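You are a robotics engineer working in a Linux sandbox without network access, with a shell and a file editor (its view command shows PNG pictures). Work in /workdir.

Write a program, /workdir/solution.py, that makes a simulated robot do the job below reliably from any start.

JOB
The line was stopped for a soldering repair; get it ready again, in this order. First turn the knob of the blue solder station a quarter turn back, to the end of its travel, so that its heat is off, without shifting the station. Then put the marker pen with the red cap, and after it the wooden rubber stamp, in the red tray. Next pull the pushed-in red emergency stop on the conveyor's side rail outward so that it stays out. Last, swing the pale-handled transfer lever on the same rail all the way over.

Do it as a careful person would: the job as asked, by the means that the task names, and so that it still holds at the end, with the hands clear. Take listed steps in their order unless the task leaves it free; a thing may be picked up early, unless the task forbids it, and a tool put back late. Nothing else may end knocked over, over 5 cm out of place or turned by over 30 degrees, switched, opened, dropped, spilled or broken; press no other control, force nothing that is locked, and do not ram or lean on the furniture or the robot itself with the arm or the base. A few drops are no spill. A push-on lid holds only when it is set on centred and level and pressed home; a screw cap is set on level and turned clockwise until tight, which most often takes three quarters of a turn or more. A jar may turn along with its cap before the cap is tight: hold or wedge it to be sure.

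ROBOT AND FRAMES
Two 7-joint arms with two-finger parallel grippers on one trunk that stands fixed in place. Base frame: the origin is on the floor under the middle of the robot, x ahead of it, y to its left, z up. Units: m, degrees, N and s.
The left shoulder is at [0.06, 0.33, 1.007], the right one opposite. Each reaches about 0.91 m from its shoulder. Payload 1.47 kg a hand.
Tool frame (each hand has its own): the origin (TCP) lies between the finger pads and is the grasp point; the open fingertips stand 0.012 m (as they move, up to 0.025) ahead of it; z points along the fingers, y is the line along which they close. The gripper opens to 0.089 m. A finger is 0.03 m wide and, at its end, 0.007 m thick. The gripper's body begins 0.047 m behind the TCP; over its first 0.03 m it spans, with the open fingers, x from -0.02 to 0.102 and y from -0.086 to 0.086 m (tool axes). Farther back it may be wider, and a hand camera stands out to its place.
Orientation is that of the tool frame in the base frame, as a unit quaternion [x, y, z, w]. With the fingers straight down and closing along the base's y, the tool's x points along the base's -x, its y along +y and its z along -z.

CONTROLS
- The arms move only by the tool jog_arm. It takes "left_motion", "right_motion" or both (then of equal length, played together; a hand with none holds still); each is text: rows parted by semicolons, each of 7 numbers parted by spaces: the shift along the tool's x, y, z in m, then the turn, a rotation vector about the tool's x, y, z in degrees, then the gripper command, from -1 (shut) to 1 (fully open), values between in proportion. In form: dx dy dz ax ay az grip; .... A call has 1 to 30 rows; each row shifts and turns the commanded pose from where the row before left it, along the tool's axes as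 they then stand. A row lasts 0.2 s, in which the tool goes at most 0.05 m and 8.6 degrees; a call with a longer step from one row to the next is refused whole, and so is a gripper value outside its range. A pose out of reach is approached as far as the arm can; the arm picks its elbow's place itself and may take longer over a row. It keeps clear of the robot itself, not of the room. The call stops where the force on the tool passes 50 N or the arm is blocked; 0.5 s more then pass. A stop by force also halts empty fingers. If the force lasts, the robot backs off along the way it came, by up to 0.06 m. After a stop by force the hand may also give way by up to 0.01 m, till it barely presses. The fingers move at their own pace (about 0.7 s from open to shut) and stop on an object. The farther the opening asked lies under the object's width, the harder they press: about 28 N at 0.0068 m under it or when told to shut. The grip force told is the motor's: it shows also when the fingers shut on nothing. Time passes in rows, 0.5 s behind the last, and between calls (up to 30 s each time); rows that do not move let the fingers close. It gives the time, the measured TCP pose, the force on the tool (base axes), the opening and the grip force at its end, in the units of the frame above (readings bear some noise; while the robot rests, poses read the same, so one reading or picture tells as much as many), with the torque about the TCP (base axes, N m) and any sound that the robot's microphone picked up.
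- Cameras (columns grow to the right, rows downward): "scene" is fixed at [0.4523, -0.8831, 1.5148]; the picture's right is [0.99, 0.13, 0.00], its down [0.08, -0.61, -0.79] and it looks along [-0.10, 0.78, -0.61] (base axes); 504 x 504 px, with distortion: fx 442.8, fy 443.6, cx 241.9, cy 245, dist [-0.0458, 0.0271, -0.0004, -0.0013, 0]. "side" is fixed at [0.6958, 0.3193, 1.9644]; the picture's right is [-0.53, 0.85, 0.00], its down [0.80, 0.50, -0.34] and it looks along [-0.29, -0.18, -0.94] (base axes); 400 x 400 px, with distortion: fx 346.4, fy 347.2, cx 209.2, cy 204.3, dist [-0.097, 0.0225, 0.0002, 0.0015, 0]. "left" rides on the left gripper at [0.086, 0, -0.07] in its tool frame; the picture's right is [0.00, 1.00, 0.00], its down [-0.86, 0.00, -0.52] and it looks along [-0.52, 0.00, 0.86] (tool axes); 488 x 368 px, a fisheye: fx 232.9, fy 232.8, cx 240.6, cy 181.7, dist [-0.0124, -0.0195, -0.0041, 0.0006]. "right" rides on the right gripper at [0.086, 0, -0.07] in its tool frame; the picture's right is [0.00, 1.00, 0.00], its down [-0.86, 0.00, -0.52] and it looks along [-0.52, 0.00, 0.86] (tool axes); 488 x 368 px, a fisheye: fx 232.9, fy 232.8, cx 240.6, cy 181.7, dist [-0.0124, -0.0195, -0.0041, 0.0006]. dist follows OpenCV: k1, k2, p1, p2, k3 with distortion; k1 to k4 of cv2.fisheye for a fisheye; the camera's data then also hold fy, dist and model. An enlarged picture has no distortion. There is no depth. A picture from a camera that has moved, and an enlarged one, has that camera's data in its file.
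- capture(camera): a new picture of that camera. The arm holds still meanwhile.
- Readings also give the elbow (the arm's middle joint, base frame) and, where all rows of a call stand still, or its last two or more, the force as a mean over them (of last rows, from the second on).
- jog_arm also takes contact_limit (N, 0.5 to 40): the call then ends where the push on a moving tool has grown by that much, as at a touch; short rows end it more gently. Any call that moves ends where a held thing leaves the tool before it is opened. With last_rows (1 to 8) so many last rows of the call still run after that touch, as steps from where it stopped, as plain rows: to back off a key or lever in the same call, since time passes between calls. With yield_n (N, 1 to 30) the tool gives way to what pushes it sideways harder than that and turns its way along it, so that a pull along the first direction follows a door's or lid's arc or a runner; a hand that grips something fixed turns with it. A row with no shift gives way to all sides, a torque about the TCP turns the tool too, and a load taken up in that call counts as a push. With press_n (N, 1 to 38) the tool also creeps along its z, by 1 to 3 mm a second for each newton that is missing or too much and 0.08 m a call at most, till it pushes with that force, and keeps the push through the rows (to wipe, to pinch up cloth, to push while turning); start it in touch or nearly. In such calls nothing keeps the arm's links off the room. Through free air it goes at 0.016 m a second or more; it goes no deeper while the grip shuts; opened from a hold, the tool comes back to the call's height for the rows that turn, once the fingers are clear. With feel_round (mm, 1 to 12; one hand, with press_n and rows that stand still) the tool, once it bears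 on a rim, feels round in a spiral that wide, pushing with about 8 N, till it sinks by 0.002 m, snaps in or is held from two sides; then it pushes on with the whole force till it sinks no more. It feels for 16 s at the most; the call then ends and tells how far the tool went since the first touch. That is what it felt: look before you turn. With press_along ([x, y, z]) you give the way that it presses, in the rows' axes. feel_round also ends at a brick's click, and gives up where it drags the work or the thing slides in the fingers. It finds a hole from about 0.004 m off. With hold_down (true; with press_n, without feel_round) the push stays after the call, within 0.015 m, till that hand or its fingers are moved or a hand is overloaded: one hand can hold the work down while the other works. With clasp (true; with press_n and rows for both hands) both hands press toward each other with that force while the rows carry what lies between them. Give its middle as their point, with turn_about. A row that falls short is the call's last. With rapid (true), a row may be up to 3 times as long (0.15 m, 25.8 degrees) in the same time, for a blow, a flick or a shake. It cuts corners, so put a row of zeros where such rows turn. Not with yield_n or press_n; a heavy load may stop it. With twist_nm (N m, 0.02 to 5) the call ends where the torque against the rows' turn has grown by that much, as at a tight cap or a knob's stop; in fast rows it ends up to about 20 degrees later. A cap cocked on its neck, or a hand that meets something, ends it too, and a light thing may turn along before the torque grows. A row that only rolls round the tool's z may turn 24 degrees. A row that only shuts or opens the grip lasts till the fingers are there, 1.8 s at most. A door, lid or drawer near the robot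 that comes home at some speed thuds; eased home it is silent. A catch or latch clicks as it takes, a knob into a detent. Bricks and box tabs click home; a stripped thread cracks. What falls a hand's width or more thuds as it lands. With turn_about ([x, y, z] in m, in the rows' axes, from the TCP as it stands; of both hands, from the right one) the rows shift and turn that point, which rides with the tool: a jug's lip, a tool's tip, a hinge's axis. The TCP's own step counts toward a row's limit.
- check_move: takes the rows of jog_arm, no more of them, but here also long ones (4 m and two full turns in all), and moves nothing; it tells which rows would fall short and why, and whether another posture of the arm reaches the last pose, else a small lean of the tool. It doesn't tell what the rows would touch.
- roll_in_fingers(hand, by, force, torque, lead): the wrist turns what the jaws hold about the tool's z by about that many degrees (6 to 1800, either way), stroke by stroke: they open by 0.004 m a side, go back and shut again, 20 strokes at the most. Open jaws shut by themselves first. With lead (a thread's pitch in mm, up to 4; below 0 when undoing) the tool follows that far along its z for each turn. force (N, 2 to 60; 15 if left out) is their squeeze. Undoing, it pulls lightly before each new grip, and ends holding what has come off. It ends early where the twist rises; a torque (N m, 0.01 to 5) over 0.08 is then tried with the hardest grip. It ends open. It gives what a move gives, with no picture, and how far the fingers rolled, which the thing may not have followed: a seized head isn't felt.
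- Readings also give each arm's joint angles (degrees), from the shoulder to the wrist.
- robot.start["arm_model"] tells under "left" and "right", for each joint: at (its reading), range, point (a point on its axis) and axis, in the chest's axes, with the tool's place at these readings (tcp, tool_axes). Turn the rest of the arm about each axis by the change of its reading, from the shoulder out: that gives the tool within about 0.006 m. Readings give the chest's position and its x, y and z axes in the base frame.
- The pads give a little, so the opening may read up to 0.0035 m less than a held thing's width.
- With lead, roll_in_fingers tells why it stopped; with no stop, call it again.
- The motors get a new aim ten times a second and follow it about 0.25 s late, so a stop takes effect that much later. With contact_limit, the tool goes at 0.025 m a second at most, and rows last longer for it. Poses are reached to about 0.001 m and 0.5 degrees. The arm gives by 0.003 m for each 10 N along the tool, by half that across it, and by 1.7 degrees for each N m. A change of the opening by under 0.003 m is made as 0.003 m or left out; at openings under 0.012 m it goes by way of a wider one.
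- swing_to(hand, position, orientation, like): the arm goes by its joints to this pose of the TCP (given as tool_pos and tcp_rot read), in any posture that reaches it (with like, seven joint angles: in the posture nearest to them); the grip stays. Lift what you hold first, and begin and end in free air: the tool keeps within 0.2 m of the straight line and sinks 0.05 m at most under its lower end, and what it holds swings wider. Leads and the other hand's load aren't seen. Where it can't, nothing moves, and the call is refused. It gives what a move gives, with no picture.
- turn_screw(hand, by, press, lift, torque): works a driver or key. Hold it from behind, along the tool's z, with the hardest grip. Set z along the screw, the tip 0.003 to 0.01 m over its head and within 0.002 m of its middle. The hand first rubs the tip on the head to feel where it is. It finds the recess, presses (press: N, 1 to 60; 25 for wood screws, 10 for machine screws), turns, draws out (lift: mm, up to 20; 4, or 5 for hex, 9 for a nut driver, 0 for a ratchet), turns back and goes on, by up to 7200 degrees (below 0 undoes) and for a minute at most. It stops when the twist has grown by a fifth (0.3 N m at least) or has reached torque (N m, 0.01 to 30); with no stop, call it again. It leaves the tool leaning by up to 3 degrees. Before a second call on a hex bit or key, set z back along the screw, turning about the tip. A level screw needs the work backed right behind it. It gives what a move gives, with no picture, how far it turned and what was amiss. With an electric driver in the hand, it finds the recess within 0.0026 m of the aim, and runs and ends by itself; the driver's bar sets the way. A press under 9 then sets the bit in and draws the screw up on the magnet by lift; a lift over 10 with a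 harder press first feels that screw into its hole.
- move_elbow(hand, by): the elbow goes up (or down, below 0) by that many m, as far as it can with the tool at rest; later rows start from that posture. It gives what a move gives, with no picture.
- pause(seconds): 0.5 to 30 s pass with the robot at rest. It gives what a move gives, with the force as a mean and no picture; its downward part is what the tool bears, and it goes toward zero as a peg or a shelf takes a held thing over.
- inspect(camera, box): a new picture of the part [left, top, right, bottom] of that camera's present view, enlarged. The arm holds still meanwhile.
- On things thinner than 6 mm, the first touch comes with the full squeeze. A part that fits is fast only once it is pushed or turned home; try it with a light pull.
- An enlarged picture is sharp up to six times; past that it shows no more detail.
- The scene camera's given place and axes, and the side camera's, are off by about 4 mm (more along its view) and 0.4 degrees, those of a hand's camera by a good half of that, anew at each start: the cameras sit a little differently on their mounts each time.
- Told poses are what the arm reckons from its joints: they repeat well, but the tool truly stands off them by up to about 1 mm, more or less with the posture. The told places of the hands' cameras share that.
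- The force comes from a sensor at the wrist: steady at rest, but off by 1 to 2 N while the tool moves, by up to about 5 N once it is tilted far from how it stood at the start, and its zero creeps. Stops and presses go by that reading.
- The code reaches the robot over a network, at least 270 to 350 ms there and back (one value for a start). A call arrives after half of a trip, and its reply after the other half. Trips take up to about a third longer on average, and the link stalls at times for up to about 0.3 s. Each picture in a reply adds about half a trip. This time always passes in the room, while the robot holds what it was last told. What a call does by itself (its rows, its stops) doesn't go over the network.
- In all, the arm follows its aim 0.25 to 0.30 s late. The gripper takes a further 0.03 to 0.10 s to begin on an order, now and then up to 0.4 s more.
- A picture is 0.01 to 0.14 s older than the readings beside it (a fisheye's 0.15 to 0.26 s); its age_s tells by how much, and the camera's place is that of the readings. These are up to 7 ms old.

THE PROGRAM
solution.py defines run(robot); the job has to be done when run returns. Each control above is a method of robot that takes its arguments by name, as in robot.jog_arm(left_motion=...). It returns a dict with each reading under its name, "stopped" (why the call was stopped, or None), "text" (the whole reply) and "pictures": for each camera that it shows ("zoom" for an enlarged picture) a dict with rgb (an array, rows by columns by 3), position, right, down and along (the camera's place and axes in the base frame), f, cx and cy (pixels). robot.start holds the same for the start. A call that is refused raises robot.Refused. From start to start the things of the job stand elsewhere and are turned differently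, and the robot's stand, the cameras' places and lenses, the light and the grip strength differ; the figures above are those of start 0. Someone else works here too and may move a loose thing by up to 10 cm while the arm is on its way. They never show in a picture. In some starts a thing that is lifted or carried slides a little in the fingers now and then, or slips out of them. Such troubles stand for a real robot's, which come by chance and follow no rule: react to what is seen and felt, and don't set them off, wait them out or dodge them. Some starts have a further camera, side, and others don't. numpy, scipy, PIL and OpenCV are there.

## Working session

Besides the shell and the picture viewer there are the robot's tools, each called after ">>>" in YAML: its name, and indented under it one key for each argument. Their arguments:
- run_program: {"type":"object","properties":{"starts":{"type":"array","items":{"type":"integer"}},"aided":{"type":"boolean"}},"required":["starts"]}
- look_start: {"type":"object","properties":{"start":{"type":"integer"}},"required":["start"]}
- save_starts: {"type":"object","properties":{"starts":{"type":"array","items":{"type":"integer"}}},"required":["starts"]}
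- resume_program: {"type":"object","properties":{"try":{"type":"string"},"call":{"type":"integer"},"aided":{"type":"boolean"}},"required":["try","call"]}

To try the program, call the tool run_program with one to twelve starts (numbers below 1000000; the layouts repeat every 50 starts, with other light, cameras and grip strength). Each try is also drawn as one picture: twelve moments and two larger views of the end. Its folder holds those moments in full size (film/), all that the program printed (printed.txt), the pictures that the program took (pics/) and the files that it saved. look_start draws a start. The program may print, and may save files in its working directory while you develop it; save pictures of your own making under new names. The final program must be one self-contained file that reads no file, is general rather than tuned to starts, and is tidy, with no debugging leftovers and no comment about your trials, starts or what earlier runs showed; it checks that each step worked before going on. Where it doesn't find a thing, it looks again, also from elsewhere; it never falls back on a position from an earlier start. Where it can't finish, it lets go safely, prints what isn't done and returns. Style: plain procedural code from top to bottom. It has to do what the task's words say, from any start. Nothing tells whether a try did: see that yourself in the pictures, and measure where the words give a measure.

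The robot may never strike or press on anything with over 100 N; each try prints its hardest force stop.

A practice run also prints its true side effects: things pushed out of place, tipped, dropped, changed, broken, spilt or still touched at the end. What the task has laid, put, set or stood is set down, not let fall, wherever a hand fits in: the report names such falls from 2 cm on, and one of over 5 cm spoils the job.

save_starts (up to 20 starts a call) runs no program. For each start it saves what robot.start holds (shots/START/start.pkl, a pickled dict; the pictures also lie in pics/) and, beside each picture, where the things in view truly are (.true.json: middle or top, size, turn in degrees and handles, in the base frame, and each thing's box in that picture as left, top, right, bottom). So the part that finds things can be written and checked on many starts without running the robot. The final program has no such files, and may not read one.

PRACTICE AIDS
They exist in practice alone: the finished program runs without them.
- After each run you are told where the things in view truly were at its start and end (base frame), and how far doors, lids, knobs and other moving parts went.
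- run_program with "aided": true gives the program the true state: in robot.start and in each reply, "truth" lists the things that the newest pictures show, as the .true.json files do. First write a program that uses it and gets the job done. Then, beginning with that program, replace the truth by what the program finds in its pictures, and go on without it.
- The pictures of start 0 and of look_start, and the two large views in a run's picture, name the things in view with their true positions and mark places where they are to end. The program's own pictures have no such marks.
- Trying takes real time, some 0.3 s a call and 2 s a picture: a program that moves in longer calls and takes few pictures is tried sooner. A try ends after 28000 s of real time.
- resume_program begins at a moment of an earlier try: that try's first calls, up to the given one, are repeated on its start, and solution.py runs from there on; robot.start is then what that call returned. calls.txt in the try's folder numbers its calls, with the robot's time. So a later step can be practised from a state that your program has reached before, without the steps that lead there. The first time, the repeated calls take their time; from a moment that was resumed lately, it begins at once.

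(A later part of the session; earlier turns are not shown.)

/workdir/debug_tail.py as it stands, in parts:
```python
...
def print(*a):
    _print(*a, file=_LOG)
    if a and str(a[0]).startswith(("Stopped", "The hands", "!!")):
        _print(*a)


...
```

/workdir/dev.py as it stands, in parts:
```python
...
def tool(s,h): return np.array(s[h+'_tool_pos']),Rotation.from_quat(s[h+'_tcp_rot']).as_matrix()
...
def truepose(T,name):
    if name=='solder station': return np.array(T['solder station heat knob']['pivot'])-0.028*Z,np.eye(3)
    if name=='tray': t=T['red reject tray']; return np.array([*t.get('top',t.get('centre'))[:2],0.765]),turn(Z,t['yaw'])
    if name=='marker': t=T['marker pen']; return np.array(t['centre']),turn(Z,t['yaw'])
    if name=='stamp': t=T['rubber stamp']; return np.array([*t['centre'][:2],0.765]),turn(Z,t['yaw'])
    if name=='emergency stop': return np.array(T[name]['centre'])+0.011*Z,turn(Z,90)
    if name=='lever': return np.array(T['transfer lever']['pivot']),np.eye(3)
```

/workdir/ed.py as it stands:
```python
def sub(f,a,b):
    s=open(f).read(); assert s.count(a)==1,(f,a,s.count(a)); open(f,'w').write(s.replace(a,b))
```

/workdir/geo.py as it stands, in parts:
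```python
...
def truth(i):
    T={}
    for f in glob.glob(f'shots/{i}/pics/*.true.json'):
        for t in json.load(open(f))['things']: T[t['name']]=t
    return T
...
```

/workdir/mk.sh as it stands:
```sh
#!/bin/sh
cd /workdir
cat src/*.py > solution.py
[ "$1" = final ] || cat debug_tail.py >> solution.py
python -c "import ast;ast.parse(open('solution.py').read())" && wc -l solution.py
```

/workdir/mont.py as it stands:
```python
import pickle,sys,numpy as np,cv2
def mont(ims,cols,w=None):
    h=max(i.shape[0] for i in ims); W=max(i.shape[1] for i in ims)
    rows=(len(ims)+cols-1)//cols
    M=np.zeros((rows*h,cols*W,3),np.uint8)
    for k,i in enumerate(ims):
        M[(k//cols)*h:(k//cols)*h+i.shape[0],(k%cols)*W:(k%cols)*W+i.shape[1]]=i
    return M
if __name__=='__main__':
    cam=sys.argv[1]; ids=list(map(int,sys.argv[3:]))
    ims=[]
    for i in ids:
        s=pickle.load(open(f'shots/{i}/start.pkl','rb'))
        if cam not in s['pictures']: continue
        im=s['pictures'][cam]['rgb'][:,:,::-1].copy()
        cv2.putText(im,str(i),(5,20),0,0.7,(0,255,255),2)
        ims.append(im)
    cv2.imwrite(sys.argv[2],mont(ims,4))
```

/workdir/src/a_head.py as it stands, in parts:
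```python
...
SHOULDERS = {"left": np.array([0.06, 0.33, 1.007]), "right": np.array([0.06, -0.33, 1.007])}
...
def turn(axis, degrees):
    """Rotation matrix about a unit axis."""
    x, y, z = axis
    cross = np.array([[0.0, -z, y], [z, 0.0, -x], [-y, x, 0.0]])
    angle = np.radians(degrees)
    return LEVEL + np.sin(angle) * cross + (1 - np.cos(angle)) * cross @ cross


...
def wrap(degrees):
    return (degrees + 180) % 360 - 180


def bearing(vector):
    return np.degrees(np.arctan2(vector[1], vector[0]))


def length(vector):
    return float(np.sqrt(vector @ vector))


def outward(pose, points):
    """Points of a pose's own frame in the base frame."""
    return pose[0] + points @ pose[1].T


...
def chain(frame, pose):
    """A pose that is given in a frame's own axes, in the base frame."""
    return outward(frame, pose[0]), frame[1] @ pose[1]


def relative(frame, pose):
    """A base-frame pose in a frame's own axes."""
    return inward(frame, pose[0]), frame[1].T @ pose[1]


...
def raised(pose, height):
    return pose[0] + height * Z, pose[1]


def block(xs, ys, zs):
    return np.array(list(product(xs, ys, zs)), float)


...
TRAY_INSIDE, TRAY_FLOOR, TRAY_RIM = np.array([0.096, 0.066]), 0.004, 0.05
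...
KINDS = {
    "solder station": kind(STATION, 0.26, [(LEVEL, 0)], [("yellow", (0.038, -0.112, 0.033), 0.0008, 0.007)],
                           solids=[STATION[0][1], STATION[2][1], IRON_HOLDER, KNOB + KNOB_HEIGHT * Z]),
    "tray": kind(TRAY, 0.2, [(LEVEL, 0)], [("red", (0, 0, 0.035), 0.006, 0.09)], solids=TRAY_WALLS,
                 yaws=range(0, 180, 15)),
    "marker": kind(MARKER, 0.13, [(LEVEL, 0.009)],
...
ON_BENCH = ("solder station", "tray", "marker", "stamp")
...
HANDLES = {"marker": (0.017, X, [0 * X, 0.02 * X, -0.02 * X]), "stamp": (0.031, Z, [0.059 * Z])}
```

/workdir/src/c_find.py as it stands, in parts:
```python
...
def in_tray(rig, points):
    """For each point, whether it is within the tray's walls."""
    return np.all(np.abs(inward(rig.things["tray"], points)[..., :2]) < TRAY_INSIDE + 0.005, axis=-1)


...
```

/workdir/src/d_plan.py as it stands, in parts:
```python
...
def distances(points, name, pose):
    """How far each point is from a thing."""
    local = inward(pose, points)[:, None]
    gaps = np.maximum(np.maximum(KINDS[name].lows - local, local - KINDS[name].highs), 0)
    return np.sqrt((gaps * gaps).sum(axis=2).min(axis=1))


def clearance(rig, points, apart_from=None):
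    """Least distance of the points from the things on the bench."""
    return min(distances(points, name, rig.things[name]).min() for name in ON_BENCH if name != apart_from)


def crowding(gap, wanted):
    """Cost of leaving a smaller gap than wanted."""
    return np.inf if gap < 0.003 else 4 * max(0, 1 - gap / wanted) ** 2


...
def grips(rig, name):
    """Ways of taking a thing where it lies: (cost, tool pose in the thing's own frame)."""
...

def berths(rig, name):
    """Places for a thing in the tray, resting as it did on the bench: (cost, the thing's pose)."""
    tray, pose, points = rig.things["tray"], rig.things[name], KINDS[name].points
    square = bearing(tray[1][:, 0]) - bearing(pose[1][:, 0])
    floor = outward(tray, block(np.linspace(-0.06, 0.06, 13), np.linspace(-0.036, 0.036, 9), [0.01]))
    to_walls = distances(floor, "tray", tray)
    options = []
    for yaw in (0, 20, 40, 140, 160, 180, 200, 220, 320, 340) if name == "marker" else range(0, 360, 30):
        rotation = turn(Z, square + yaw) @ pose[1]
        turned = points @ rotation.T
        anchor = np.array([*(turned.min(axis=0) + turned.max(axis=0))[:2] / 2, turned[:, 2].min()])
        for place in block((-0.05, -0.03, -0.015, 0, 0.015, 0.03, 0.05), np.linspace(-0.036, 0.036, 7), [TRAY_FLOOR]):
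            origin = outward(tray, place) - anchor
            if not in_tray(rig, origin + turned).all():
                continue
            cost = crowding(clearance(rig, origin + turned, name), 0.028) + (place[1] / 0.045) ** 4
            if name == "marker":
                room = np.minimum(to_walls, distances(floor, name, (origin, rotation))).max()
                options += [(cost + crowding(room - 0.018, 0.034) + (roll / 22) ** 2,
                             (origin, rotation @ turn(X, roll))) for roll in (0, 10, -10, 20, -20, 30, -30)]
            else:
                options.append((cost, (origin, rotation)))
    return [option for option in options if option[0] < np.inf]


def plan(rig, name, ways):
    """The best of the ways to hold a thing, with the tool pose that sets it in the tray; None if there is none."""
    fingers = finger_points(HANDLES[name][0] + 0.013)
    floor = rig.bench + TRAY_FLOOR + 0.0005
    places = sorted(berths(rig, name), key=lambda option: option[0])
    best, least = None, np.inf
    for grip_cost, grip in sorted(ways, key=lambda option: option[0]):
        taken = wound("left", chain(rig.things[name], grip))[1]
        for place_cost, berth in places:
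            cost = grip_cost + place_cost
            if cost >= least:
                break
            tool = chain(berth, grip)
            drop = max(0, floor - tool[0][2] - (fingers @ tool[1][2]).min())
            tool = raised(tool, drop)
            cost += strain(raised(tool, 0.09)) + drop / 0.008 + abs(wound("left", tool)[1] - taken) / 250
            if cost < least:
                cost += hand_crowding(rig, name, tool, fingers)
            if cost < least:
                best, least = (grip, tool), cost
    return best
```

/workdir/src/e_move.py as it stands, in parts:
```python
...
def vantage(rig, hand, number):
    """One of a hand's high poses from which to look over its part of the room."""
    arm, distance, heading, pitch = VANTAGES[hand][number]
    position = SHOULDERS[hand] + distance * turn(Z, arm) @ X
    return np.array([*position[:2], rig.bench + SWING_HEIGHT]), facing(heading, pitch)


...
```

```bash
cd /workdir && cat > p2.py <<'E'
# planner check for dropped things
from dev import *
import sys,collections
rng=np.random.default_rng(int(sys.argv[1])); N=int(sys.argv[2]); which=sys.argv[3:] or list(HANDLES)
def overlap(rig,name,pose):
    pts=outward(pose,KINDS[name].points)
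    if clearance(rig,pts,name)<0.001: return True
    return in_tray(rig,pts).any()
tally=collections.Counter(); bad=[]; tt=[]
for i in range(20):
    T=geo.truth(i); rig=SimpleNamespace(bench=0.765,things={n:truepose(T,n) for n in ON_BENCH},load=None,opening={'left':0.03})
    rig.aim={'left':vantage(rig,'left',0)}
    for name in HANDLES:
        home=rig.things[name]; grip,tool=plan(rig,name,grips(rig,name))[:2]
        for k in range(N if name in which else 0):
            while True:
                p=home[0]+rng.uniform(0,1)*(tool[0]-home[0])+turn(Z,rng.uniform(0,360))@X*rng.uniform(0,0.13)
                rest,lift=KINDS[name].rests[rng.integers(len(KINDS[name].rests))]
                pose=(np.array([*p[:2],0.765+lift]),turn(Z,rng.uniform(0,360))@rest)
                if p[0]>rig.things['solder station'][0][0]-0.09 and p[1]>-0.07 and not overlap(rig,name,pose): break
            rig.things[name]=pose; t=time.time()
            g=grips(rig,name); r=plan(rig,name,g) if g else None; tt.append(time.time()-t)
            gap=clearance(rig,outward(pose,KINDS[name].points),name); rad=length((pose[0]-SHOULDERS['left'])[:2])
            res='ok' if r else 'nogrip' if not g else 'noberth'
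            if r:
                new=chain(r[1],relative(r[0],(np.zeros(3),LEVEL))); fall=outward(new,KINDS[name].points)[:,2].min()-0.769
                if fall>0.015: res='ok fall'
            tally[name,res]+=1
            if not r: bad.append((i,name,res,dict(rig.things))); print(i,name,res,'gap %.3f r %.2f tray r %.2f up'%(gap,rad,length((rig.things['tray'][0]-SHOULDERS['left'])[:2])),pose[1][2].round(1),'axis vs arm %.0f'%wrap(bearing(pose[1]@HANDLES[name][1])-bearing(pose[0]-SHOULDERS['left'])))
        rig.things[name]=chain(tool,relative(grip,(np.zeros(3),LEVEL)))
print(sorted(tally.items()),'time mean %.2f max %.2f'%(np.mean(tt),np.max(tt))); pickle.dump(bad,open('bad.pkl','wb'))
E
time python p2.py 0 8
```

```text
0 stamp noberth gap 0.192 r 0.54 tray r 0.75 up [-1.   0.  -0.2] axis vs arm 40
0 stamp noberth gap 0.044 r 0.58 tray r 0.75 up [ 1.   0.  -0.2] axis vs arm 55
0 stamp noberth gap 0.213 r 0.48 tray r 0.75 up [-1.   0.  -0.2] axis vs arm -63
0 stamp noberth gap 0.051 r 0.60 tray r 0.75 up [ 0. -1.  0.] axis vs arm 126
0 stamp noberth gap 0.100 r 0.42 tray r 0.75 up [ 1.   0.  -0.2] axis vs arm 35
0 stamp noberth gap 0.070 r 0.51 tray r 0.75 up [0. 1. 0.] axis vs arm -40
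0 stamp noberth gap 0.207 r 0.49 tray r 0.75 up [0. 1. 0.] axis vs arm -135
0 stamp noberth gap 0.025 r 0.58 tray r 0.75 up [ 0. -1.  0.] axis vs arm -38
1 stamp noberth gap 0.050 r 0.63 tray r 0.73 up [ 1.   0.  -0.2] axis vs arm 178
1 stamp noberth gap 0.105 r 0.57 tray r 0.73 up [ 0. -1.  0.] axis vs arm 122
1 stamp noberth gap 0.031 r 0.61 tray r 0.73 up [0. 1. 0.] axis vs arm -110
2 stamp noberth gap 0.142 r 0.51 tray r 0.80 up [-1.   0.  -0.2] axis vs arm -5
3 stamp noberth gap 0.037 r 0.46 tray r 0.68 up [ 1.   0.  -0.2] axis vs arm -14
3 stamp noberth gap 0.078 r 0.55 tray r 0.68 up [ 0. -1.  0.] axis vs arm 37
3 stamp noberth gap 0.092 r 0.52 tray r 0.68 up [ 0. -1.  0.] axis vs arm -129
4 stamp noberth gap 0.072 r 0.53 tray r 0.63 up [0. 1. 0.] axis vs arm -11
4 stamp noberth gap 0.051 r 0.63 tray r 0.63 up [0. 1. 0.] axis vs arm 177
5 marker nogrip gap 0.004 r 0.52 tray r 0.65 up [0. 0. 1.] axis vs arm 97
5 stamp noberth gap 0.044 r 0.45 tray r 0.65 up [ 0. -1.  0.] axis vs arm 53
5 stamp noberth gap 0.068 r 0.54 tray r 0.65 up [ 0. -1.  0.] axis vs arm -53
5 stamp nogrip gap 0.013 r 0.48 tray r 0.65 up [ 0. -1.  0.] axis vs arm -59
5 stamp noberth gap 0.030 r 0.50 tray r 0.65 up [ 0. -1.  0.] axis vs arm 118
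5 stamp nogrip gap 0.015 r 0.61 tray r 0.65 up [ 0. -1.  0.] axis vs arm 170
6 marker nogrip gap 0.004 r 0.46 tray r 0.77 up [0. 0. 1.] axis vs arm -179
6 stamp nogrip gap 0.069 r 0.86 tray r 0.77 up [ 1.   0.  -0.2] axis vs arm -21
6 stamp noberth gap 0.074 r 0.65 tray r 0.77 up [ 0. -1.  0.] axis vs arm -70
6 stamp nogrip gap 0.009 r 0.67 tray r 0.77 up [ 0. -1.  0.] axis vs arm 123
6 stamp nogrip gap 0.005 r 0.85 tray r 0.77 up [ 1.   0.  -0.2] axis vs arm 151
6 stamp nogrip gap 0.002 r 0.82 tray r 0.77 up [0. 1. 0.] axis vs arm 56
6 stamp nogrip gap 0.034 r 0.78 tray r 0.77 up [0. 1. 0.] axis vs arm -39
7 marker nogrip gap 0.005 r 0.51 tray r 0.60 up [0. 0. 1.] axis vs arm 51
7 stamp nogrip gap 0.005 r 0.53 tray r 0.60 up [-1.   0.  -0.2] axis vs arm 83
7 stamp noberth gap 0.093 r 0.43 tray r 0.60 up [ 0. -1.  0.] axis vs arm -125
7 stamp noberth gap 0.172 r 0.45 tray r 0.60 up [0. 1. 0.] axis vs arm -166
9 marker nogrip gap 0.003 r 0.51 tray r 0.63 up [0. 0. 1.] axis vs arm -60
9 marker nogrip gap 0.003 r 0.47 tray r 0.63 up [0. 0. 1.] axis vs arm 121
9 stamp nogrip gap 0.014 r 0.60 tray r 0.63 up [ 1.   0.  -0.2] axis vs arm -174
10 stamp noberth gap 0.107 r 0.82 tray r 0.57 up [ 0. -1.  0.] axis vs arm 168
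10 stamp nogrip gap 0.121 r 0.82 tray r 0.57 up [ 1.   0.  -0.2] axis vs arm 122
11 marker nogrip gap 0.007 r 0.57 tray r 0.66 up [0. 0. 1.] axis vs arm -29
11 marker nogrip gap 0.006 r 0.55 tray r 0.66 up [0. 0. 1.] axis vs arm -133
11 stamp noberth gap 0.052 r 0.62 tray r 0.66 up [ 0. -1.  0.] axis vs arm 88
11 stamp nogrip gap 0.002 r 0.60 tray r 0.66 up [ 0. -1.  0.] axis vs arm 116
11 stamp noberth gap 0.029 r 0.51 tray r 0.66 up [ 0. -1.  0.] axis vs arm -16
11 stamp noberth gap 0.083 r 0.69 tray r 0.66 up [ 0. -1.  0.] axis vs arm -5
12 marker nogrip gap 0.007 r 0.55 tray r 0.77 up [0. 0. 1.] axis vs arm 72
12 stamp noberth gap 0.104 r 0.66 tray r 0.77 up [0. 1. 0.] axis vs arm 139
12 stamp noberth gap 0.174 r 0.56 tray r 0.77 up [0. 1. 0.] axis vs arm -131
12 stamp nogrip gap 0.005 r 0.83 tray r 0.77 up [0. 1. 0.] axis vs arm -35
12 stamp noberth gap 0.191 r 0.62 tray r 0.77 up [ 0. -1.  0.] axis vs arm 117
12 stamp noberth gap 0.131 r 0.62 tray r 0.77 up [ 0. -1.  0.] axis vs arm 53
13 marker nogrip gap 0.021 r 0.52 tray r 0.67 up [0. 0. 1.] axis vs arm -103
13 stamp noberth gap 0.143 r 0.55 tray r 0.67 up [0. 1. 0.] axis vs arm -43
13 stamp noberth gap 0.050 r 0.53 tray r 0.67 up [ 0. -1.  0.] axis vs arm -82
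13 stamp noberth gap 0.122 r 0.50 tray r 0.67 up [ 0. -1.  0.] axis vs arm 15
13 stamp nogrip gap 0.009 r 0.64 tray r 0.67 up [ 1.   0.  -0.2] axis vs arm 11
13 stamp noberth gap 0.077 r 0.49 tray r 0.67 up [0. 1. 0.] axis vs arm 129
14 stamp noberth gap 0.008 r 0.61 tray r 0.69 up [ 1.   0.  -0.2] axis vs arm 150
14 stamp noberth gap 0.059 r 0.61 tray r 0.69 up [0. 1. 0.] axis vs arm -132
14 stamp noberth gap 0.089 r 0.71 tray r 0.69 up [ 0. -1.  0.] axis vs arm -16
15 stamp noberth gap 0.057 r 0.55 tray r 0.69 up [0. 1. 0.] axis vs arm 10
15 stamp noberth gap 0.153 r 0.51 tray r 0.69 up [0. 1. 0.] axis vs arm 150
15 stamp noberth gap 0.045 r 0.58 tray r 0.69 up [0. 1. 0.] axis vs arm 91
15 stamp noberth gap 0.212 r 0.53 tray r 0.69 up [ 0. -1.  0.] axis vs arm -83
16 stamp noberth gap 0.062 r 0.78 tray r 0.78 up [0. 1. 0.] axis vs arm -2
16 stamp noberth gap 0.098 r 0.81 tray r 0.78 up [0. 1. 0.] axis vs arm 166
16 stamp nogrip gap 0.134 r 0.79 tray r 0.78 up [ 1.   0.  -0.2] axis vs arm -31
16 stamp noberth gap 0.167 r 0.65 tray r 0.78 up [ 0. -1.  0.] axis vs arm -151
16 stamp noberth gap 0.097 r 0.69 tray r 0.78 up [ 0. -1.  0.] axis vs arm -85
16 stamp noberth gap 0.070 r 0.72 tray r 0.78 up [0. 1. 0.] axis vs arm -19
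17 stamp noberth gap 0.092 r 0.46 tray r 0.77 up [ 0. -1.  0.] axis vs arm -22
17 stamp noberth gap 0.146 r 0.61 tray r 0.77 up [0. 1. 0.] axis vs arm -90
17 stamp noberth gap 0.123 r 0.54 tray r 0.77 up [ 0. -1.  0.] axis vs arm 136
17 stamp noberth gap 0.227 r 0.46 tray r 0.77 up [ 0. -1.  0.] axis vs arm -160
18 marker nogrip gap 0.035 r 0.48 tray r 0.68 up [0. 0. 1.] axis vs arm -165
18 stamp noberth gap 0.091 r 0.51 tray r 0.68 up [0. 1. 0.] axis vs arm -127
18 stamp noberth gap 0.028 r 0.50 tray r 0.68 up [0. 1. 0.] axis vs arm 3
19 stamp nogrip gap 0.004 r 0.68 tray r 0.74 up [ 1.   0.  -0.2] axis vs arm 109
19 stamp noberth gap 0.060 r 0.62 tray r 0.74 up [ 0. -1.  0.] axis vs arm 177
19 stamp noberth gap 0.073 r 0.60 tray r 0.74 up [0. 1. 0.] axis vs arm 125
19 stamp noberth gap 0.072 r 0.57 tray r 0.74 up [0. 1. 0.] axis vs arm 89
[(('marker', 'nogrip'), 10), (('marker', 'ok'), 150), (('stamp', 'noberth'), 56), (('stamp', 'nogrip'), 15), (('stamp', 'ok'), 89)] time mean 0.13 max 0.64
real	0m48.184s
user	0m48.326s
sys	0m0.036s
```

```bash
cd /workdir && python - <<'E'
from ed import sub
F='src/d_plan.py'
s=open(F).read()
a=s.index('def berths('); b=s.index('def plan(')
s=s[:a]+'''def leanings(name, rotation):
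    """Turns in a thing's own axes with which it may be set down, since it settles by itself: (cost, turn).
    The marker may be rolled, and a stamp that lies on its side may have its handle raised."""
    if name == "marker":
        return [((roll / 22) ** 2, turn(X, roll)) for roll in (0, 10, -10, 20, -20, 30, -30)]
    hinge = np.cross(Z, rotation[2])
    if length(hinge) < 0.5:
        return [(0, LEVEL)]
    return [(tilt / 60, turn(hinge / length(hinge), tilt)) for tilt in (0, 15, 30, 45, 60, 75)]


def berths(rig, name):
    """Places for a thing in the tray, resting as it did on the bench: (cost, the thing's pose)."""
    tray, pose, points = rig.things["tray"], rig.things[name], KINDS[name].points
    square = bearing(tray[1][:, 0]) - bearing(pose[1][:, 0])
    floor = outward(tray, block(np.linspace(-0.06, 0.06, 13), np.linspace(-0.036, 0.036, 9), [0.01]))
    to_walls = distances(floor, "tray", tray)
    leans = [(cost, lean, (points @ pose[1][2]).min() - (points @ lean.T @ pose[1][2]).min())
             for cost, lean in leanings(name, pose[1])]
    options = []
    for yaw in (0, 20, 40, 140, 160, 180, 200, 220, 320, 340) if name == "marker" else range(0, 360, 30):
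        rotation = turn(Z, square + yaw) @ pose[1]
        turned = points @ rotation.T
        anchor = np.array([*(turned.min(axis=0) + turned.max(axis=0))[:2] / 2, turned[:, 2].min()])
        for place in block((-0.05, -0.03, -0.015, 0, 0.015, 0.03, 0.05), np.linspace(-0.036, 0.036, 7), [TRAY_FLOOR]):
            origin = outward(tray, place) - anchor
            if not in_tray(rig, origin + turned).all():
                continue
            cost = crowding(clearance(rig, origin + turned, name), 0.028) + (place[1] / 0.045) ** 4
            if name == "marker":
                room = np.minimum(to_walls, distances(floor, name, (origin, rotation))).max()
                cost += crowding(room - 0.018, 0.034)
            options += [(cost + extra, (origin + rise * Z, rotation @ lean)) for extra, lean, rise in leans]
    return [option for option in options if option[0] < np.inf]


'''+s[b:]
open(F,'w').write(s)
E
time python p2.py 0 8 stamp
```

```text
2 stamp nogrip gap 0.010 r 0.66 tray r 0.80 up [-1.   0.  -0.2] axis vs arm 42
3 stamp nogrip gap 0.012 r 0.54 tray r 0.68 up [0. 1. 0.] axis vs arm 19
3 stamp nogrip gap 0.054 r 0.73 tray r 0.68 up [ 1.   0.  -0.2] axis vs arm 83
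6 stamp nogrip gap 0.030 r 0.82 tray r 0.77 up [0. 1. 0.] axis vs arm -124
6 stamp nogrip gap 0.005 r 0.74 tray r 0.77 up [ 1.   0.  -0.2] axis vs arm 38
6 stamp noberth gap 0.031 r 0.74 tray r 0.77 up [ 0. -1.  0.] axis vs arm -74
8 stamp nogrip gap 0.018 r 0.70 tray r 0.62 up [ 1.   0.  -0.2] axis vs arm -130
11 stamp nogrip gap 0.015 r 0.67 tray r 0.66 up [ 1.   0.  -0.2] axis vs arm 70
11 stamp nogrip gap 0.020 r 0.58 tray r 0.66 up [0. 1. 0.] axis vs arm 124
11 stamp nogrip gap 0.030 r 0.59 tray r 0.66 up [-1.   0.  -0.2] axis vs arm 134
12 stamp nogrip gap 0.006 r 0.64 tray r 0.77 up [-1.   0.  -0.2] axis vs arm -10
13 stamp nogrip gap 0.008 r 0.52 tray r 0.67 up [ 1.   0.  -0.2] axis vs arm 68
13 stamp nogrip gap 0.015 r 0.64 tray r 0.67 up [ 0. -1.  0.] axis vs arm 33
14 stamp nogrip gap 0.020 r 0.81 tray r 0.69 up [0. 1. 0.] axis vs arm 35
15 stamp nogrip gap 0.018 r 0.59 tray r 0.69 up [-1.   0.  -0.2] axis vs arm 100
17 stamp nogrip gap 0.011 r 0.61 tray r 0.77 up [-1.   0.  -0.2] axis vs arm -26
18 stamp nogrip gap 0.002 r 0.56 tray r 0.68 up [-1.   0.  -0.2] axis vs arm 117
18 stamp nogrip gap 0.021 r 0.54 tray r 0.68 up [ 0. -1.  0.] axis vs arm 79
[(('stamp', 'noberth'), 1), (('stamp', 'nogrip'), 17), (('stamp', 'ok'), 142)] time mean 0.12 max 0.21
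real	0m25.554s
user	0m25.656s
sys	0m0.060s
```

```bash
cd /workdir && ./mk.sh && python p1.py 0 0 | cut -c1-230
```

```text
1242 solution.py
 0 r 0.75 | tilt  0 j  -13 span 0.400 > tilt 20 j   87 span 0.613 at  -0 -24 z 6 yaw  180 gap 10/28 path 0.42-0.619 0.3s | tilt 20 j   51 span 0.338 > tilt 20 j   29 span 0.579 at  15  24 z 2 yaw   -0 gap 15/23 path 0.36-0.591 0.2
 1 r 0.73 | tilt 10 j   16 span 0.282 > tilt 10 j  -10 span 0.599 at  15   0 z 0 yaw  140 gap 19/17 path 0.31-0.609 0.1s | tilt 10 j   15 span 0.399 > tilt 10 j  -28 span 0.590 at  50  24 z 2 yaw  -30 gap 12/12 path 0.42-0.606 0.2
 2 r 0.80 | tilt 28 j  -34 span 0.188 > tilt 28 j   11 span 0.603 at  15   0 z 0 yaw  -40 gap  8/16 path 0.20-0.606 0.6s | tilt 28 j   -5 span 0.280 > tilt 28 j   -9 span 0.608 at  50  24 z 2 yaw  150 gap  9/12 path 0.30-0.615 0.2
 3 r 0.68 | tilt  0 j   31 span 0.325 > tilt  0 j  -12 span 0.594 at  -0 -12 z 0 yaw -160 gap 14/24 path 0.35-0.606 0.1s | tilt  0 j  -16 span 0.429 > tilt  0 j  -37 span 0.577 at -50  24 z 2 yaw  180 gap 11/16 path 0.45-0.595 0.1
 4 r 0.63 | tilt  0 j   11 span 0.309 > tilt  0 j    0 span 0.558 at  -0  12 z 0 yaw -160 gap 14/24 path 0.33-0.570 0.1s | tilt  0 j   13 span 0.508 > tilt  0 j   74 span 0.598 at  50 -24 z 2 yaw    0 gap 15/16 path 0.53-0.615 0.1
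 5 r 0.65 | tilt  0 j   16 span 0.358 > tilt  0 j   17 span 0.577 at   0  12 z 0 yaw -160 gap 14/24 path 0.38-0.589 0.1s | tilt  0 j    2 span 0.449 > tilt  0 j   84 span 0.534 at  50 -24 z 2 yaw   -0 gap 15/16 path 0.47-0.553 0.1
 6 r 0.77 | tilt 20 j   14 span 0.183 > tilt 20 j   -8 span 0.593 at  15  -0 z 0 yaw  -40 gap 13/17 path 0.20-0.600 0.1s | tilt 36 j    6 span 0.519 > tilt 36 j   -0 span 0.597 at -50 -12 z 2 yaw  120 gap 13/18 path 0.52-0.601 0.1
 7 r 0.60 | tilt  0 j   30 span 0.323 > tilt  0 j  -20 span 0.516 at   1 -12 z 0 yaw   20 gap 14/24 path 0.35-0.530 0.1s | tilt  0 j  -26 span 0.426 > tilt  0 j   74 span 0.507 at -50  24 z 2 yaw  180 gap 12/16 path 0.45-0.527 0.1
 8 r 0.62 | tilt  0 j  -18 span 0.355 > tilt  0 j   11 span 0.557 at  15   0 z 0 yaw  140 gap 23/17 path 0.37-0.570 0.1s | tilt  0 j   25 span 0.525 > tilt  0 j  -34 span 0.532 at -50 -12 z 2 yaw  120 gap 15/18 path 0.53-0.552 0.1
 9 r 0.63 | tilt  0 j  -15 span 0.331 > tilt  0 j  -28 span 0.558 at  16   1 z 0 yaw   40 gap 23/17 path 0.36-0.571 0.1s | tilt  0 j  -46 span 0.420 > tilt  0 j   16 span 0.551 at -50  12 z 2 yaw -120 gap 15/18 path 0.44-0.570 0.1
10 r 0.57 | tilt  0 j  -81 span 0.346 > tilt  0 j  -68 span 0.507 at   0  12 z 0 yaw   20 gap 14/24 path 0.37-0.521 0.1s | tilt 28 j  -39 span 0.594 > tilt 28 j    9 span 0.366 at  50 -24 z 2 yaw   -0 gap 13/16 path 0.38-0.596 0.1
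11 r 0.66 | tilt  0 j   51 span 0.362 > tilt  0 j   54 span 0.580 at  -1  12 z 0 yaw -160 gap 14/24 path 0.38-0.592 0.1s | tilt 20 j   12 span 0.428 > tilt 20 j   38 span 0.575 at  50 -24 z 2 yaw   -0 gap 10/16 path 0.45-0.588 0.2
12 r 0.77 | tilt 20 j   29 span 0.320 > tilt 20 j   -2 span 0.596 at  15   0 z 0 yaw   40 gap 13/17 path 0.33-0.602 0.2s | tilt 36 j   57 span 0.414 > tilt 36 j  -10 span 0.594 at -50  12 z 2 yaw -120 gap 13/18 path 0.42-0.598 0.2
13 r 0.67 | tilt  0 j    2 span 0.297 > tilt  0 j    1 span 0.600 at  -0 -12 z 0 yaw -160 gap 14/24 path 0.32-0.611 0.1s | tilt 20 j  -10 span 0.313 > tilt 20 j   50 span 0.581 at -50  24 z 2 yaw    0 gap 11/16 path 0.34-0.594 0.2
14 r 0.69 | tilt  0 j   85 span 0.336 > tilt  0 j   80 span 0.603 at   0 -12 z 0 yaw  -20 gap 14/24 path 0.36-0.615 0.1s | tilt 20 j    7 span 0.433 > tilt 20 j   13 span 0.564 at  30  24 z 2 yaw  -30 gap 22/14 path 0.45-0.576 0.2
15 r 0.69 | tilt  0 j  -58 span 0.269 > tilt  0 j  -71 span 0.602 at   0  12 z 0 yaw  160 gap 14/23 path 0.30-0.614 0.1s | tilt 28 j  -39 span 0.298 > tilt 28 j  -58 span 0.595 at -50 -24 z 2 yaw -180 gap  9/16 path 0.32-0.605 0.2
16 r 0.78 | tilt 28 j -106 span 0.268 > tilt 28 j  -25 span 0.593 at   1  12 z 0 yaw  -20 gap 16/24 path 0.29-0.596 0.3s | tilt 36 j    3 span 0.474 > tilt 36 j   -4 span 0.601 at -30 -24 z 2 yaw    0 gap  9/11 path 0.48-0.605 0.2
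17 r 0.77 | tilt 28 j  -58 span 0.383 > tilt 28 j   49 span 0.609 at  16  -0 z 0 yaw  -40 gap  8/17 path 0.39-0.614 0.4s | tilt 28 j   50 span 0.249 > tilt 28 j   -4 span 0.603 at -50 -24 z 2 yaw    0 gap 13/16 path 0.27-0.611 0.2
18 r 0.68 | tilt  0 j  -71 span 0.222 > tilt  0 j  -65 span 0.588 at   0  12 z 0 yaw   20 gap 14/23 path 0.25-0.600 0.1s | tilt 10 j   -4 span 0.302 > tilt 10 j  -29 span 0.586 at  30 -24 z 2 yaw   30 gap 12/14 path 0.33-0.602 0.1
19 r 0.74 | tilt 20 j  -39 span 0.363 > tilt 20 j   24 span 0.595 at  -0 -12 z 0 yaw  160 gap 20/24 path 0.38-0.602 0.1s | tilt 20 j  -29 span 0.378 > tilt 20 j  -25 span 0.603 at  30  24 z 2 yaw  150 gap 15/14 path 0.40-0.615 0.2
```

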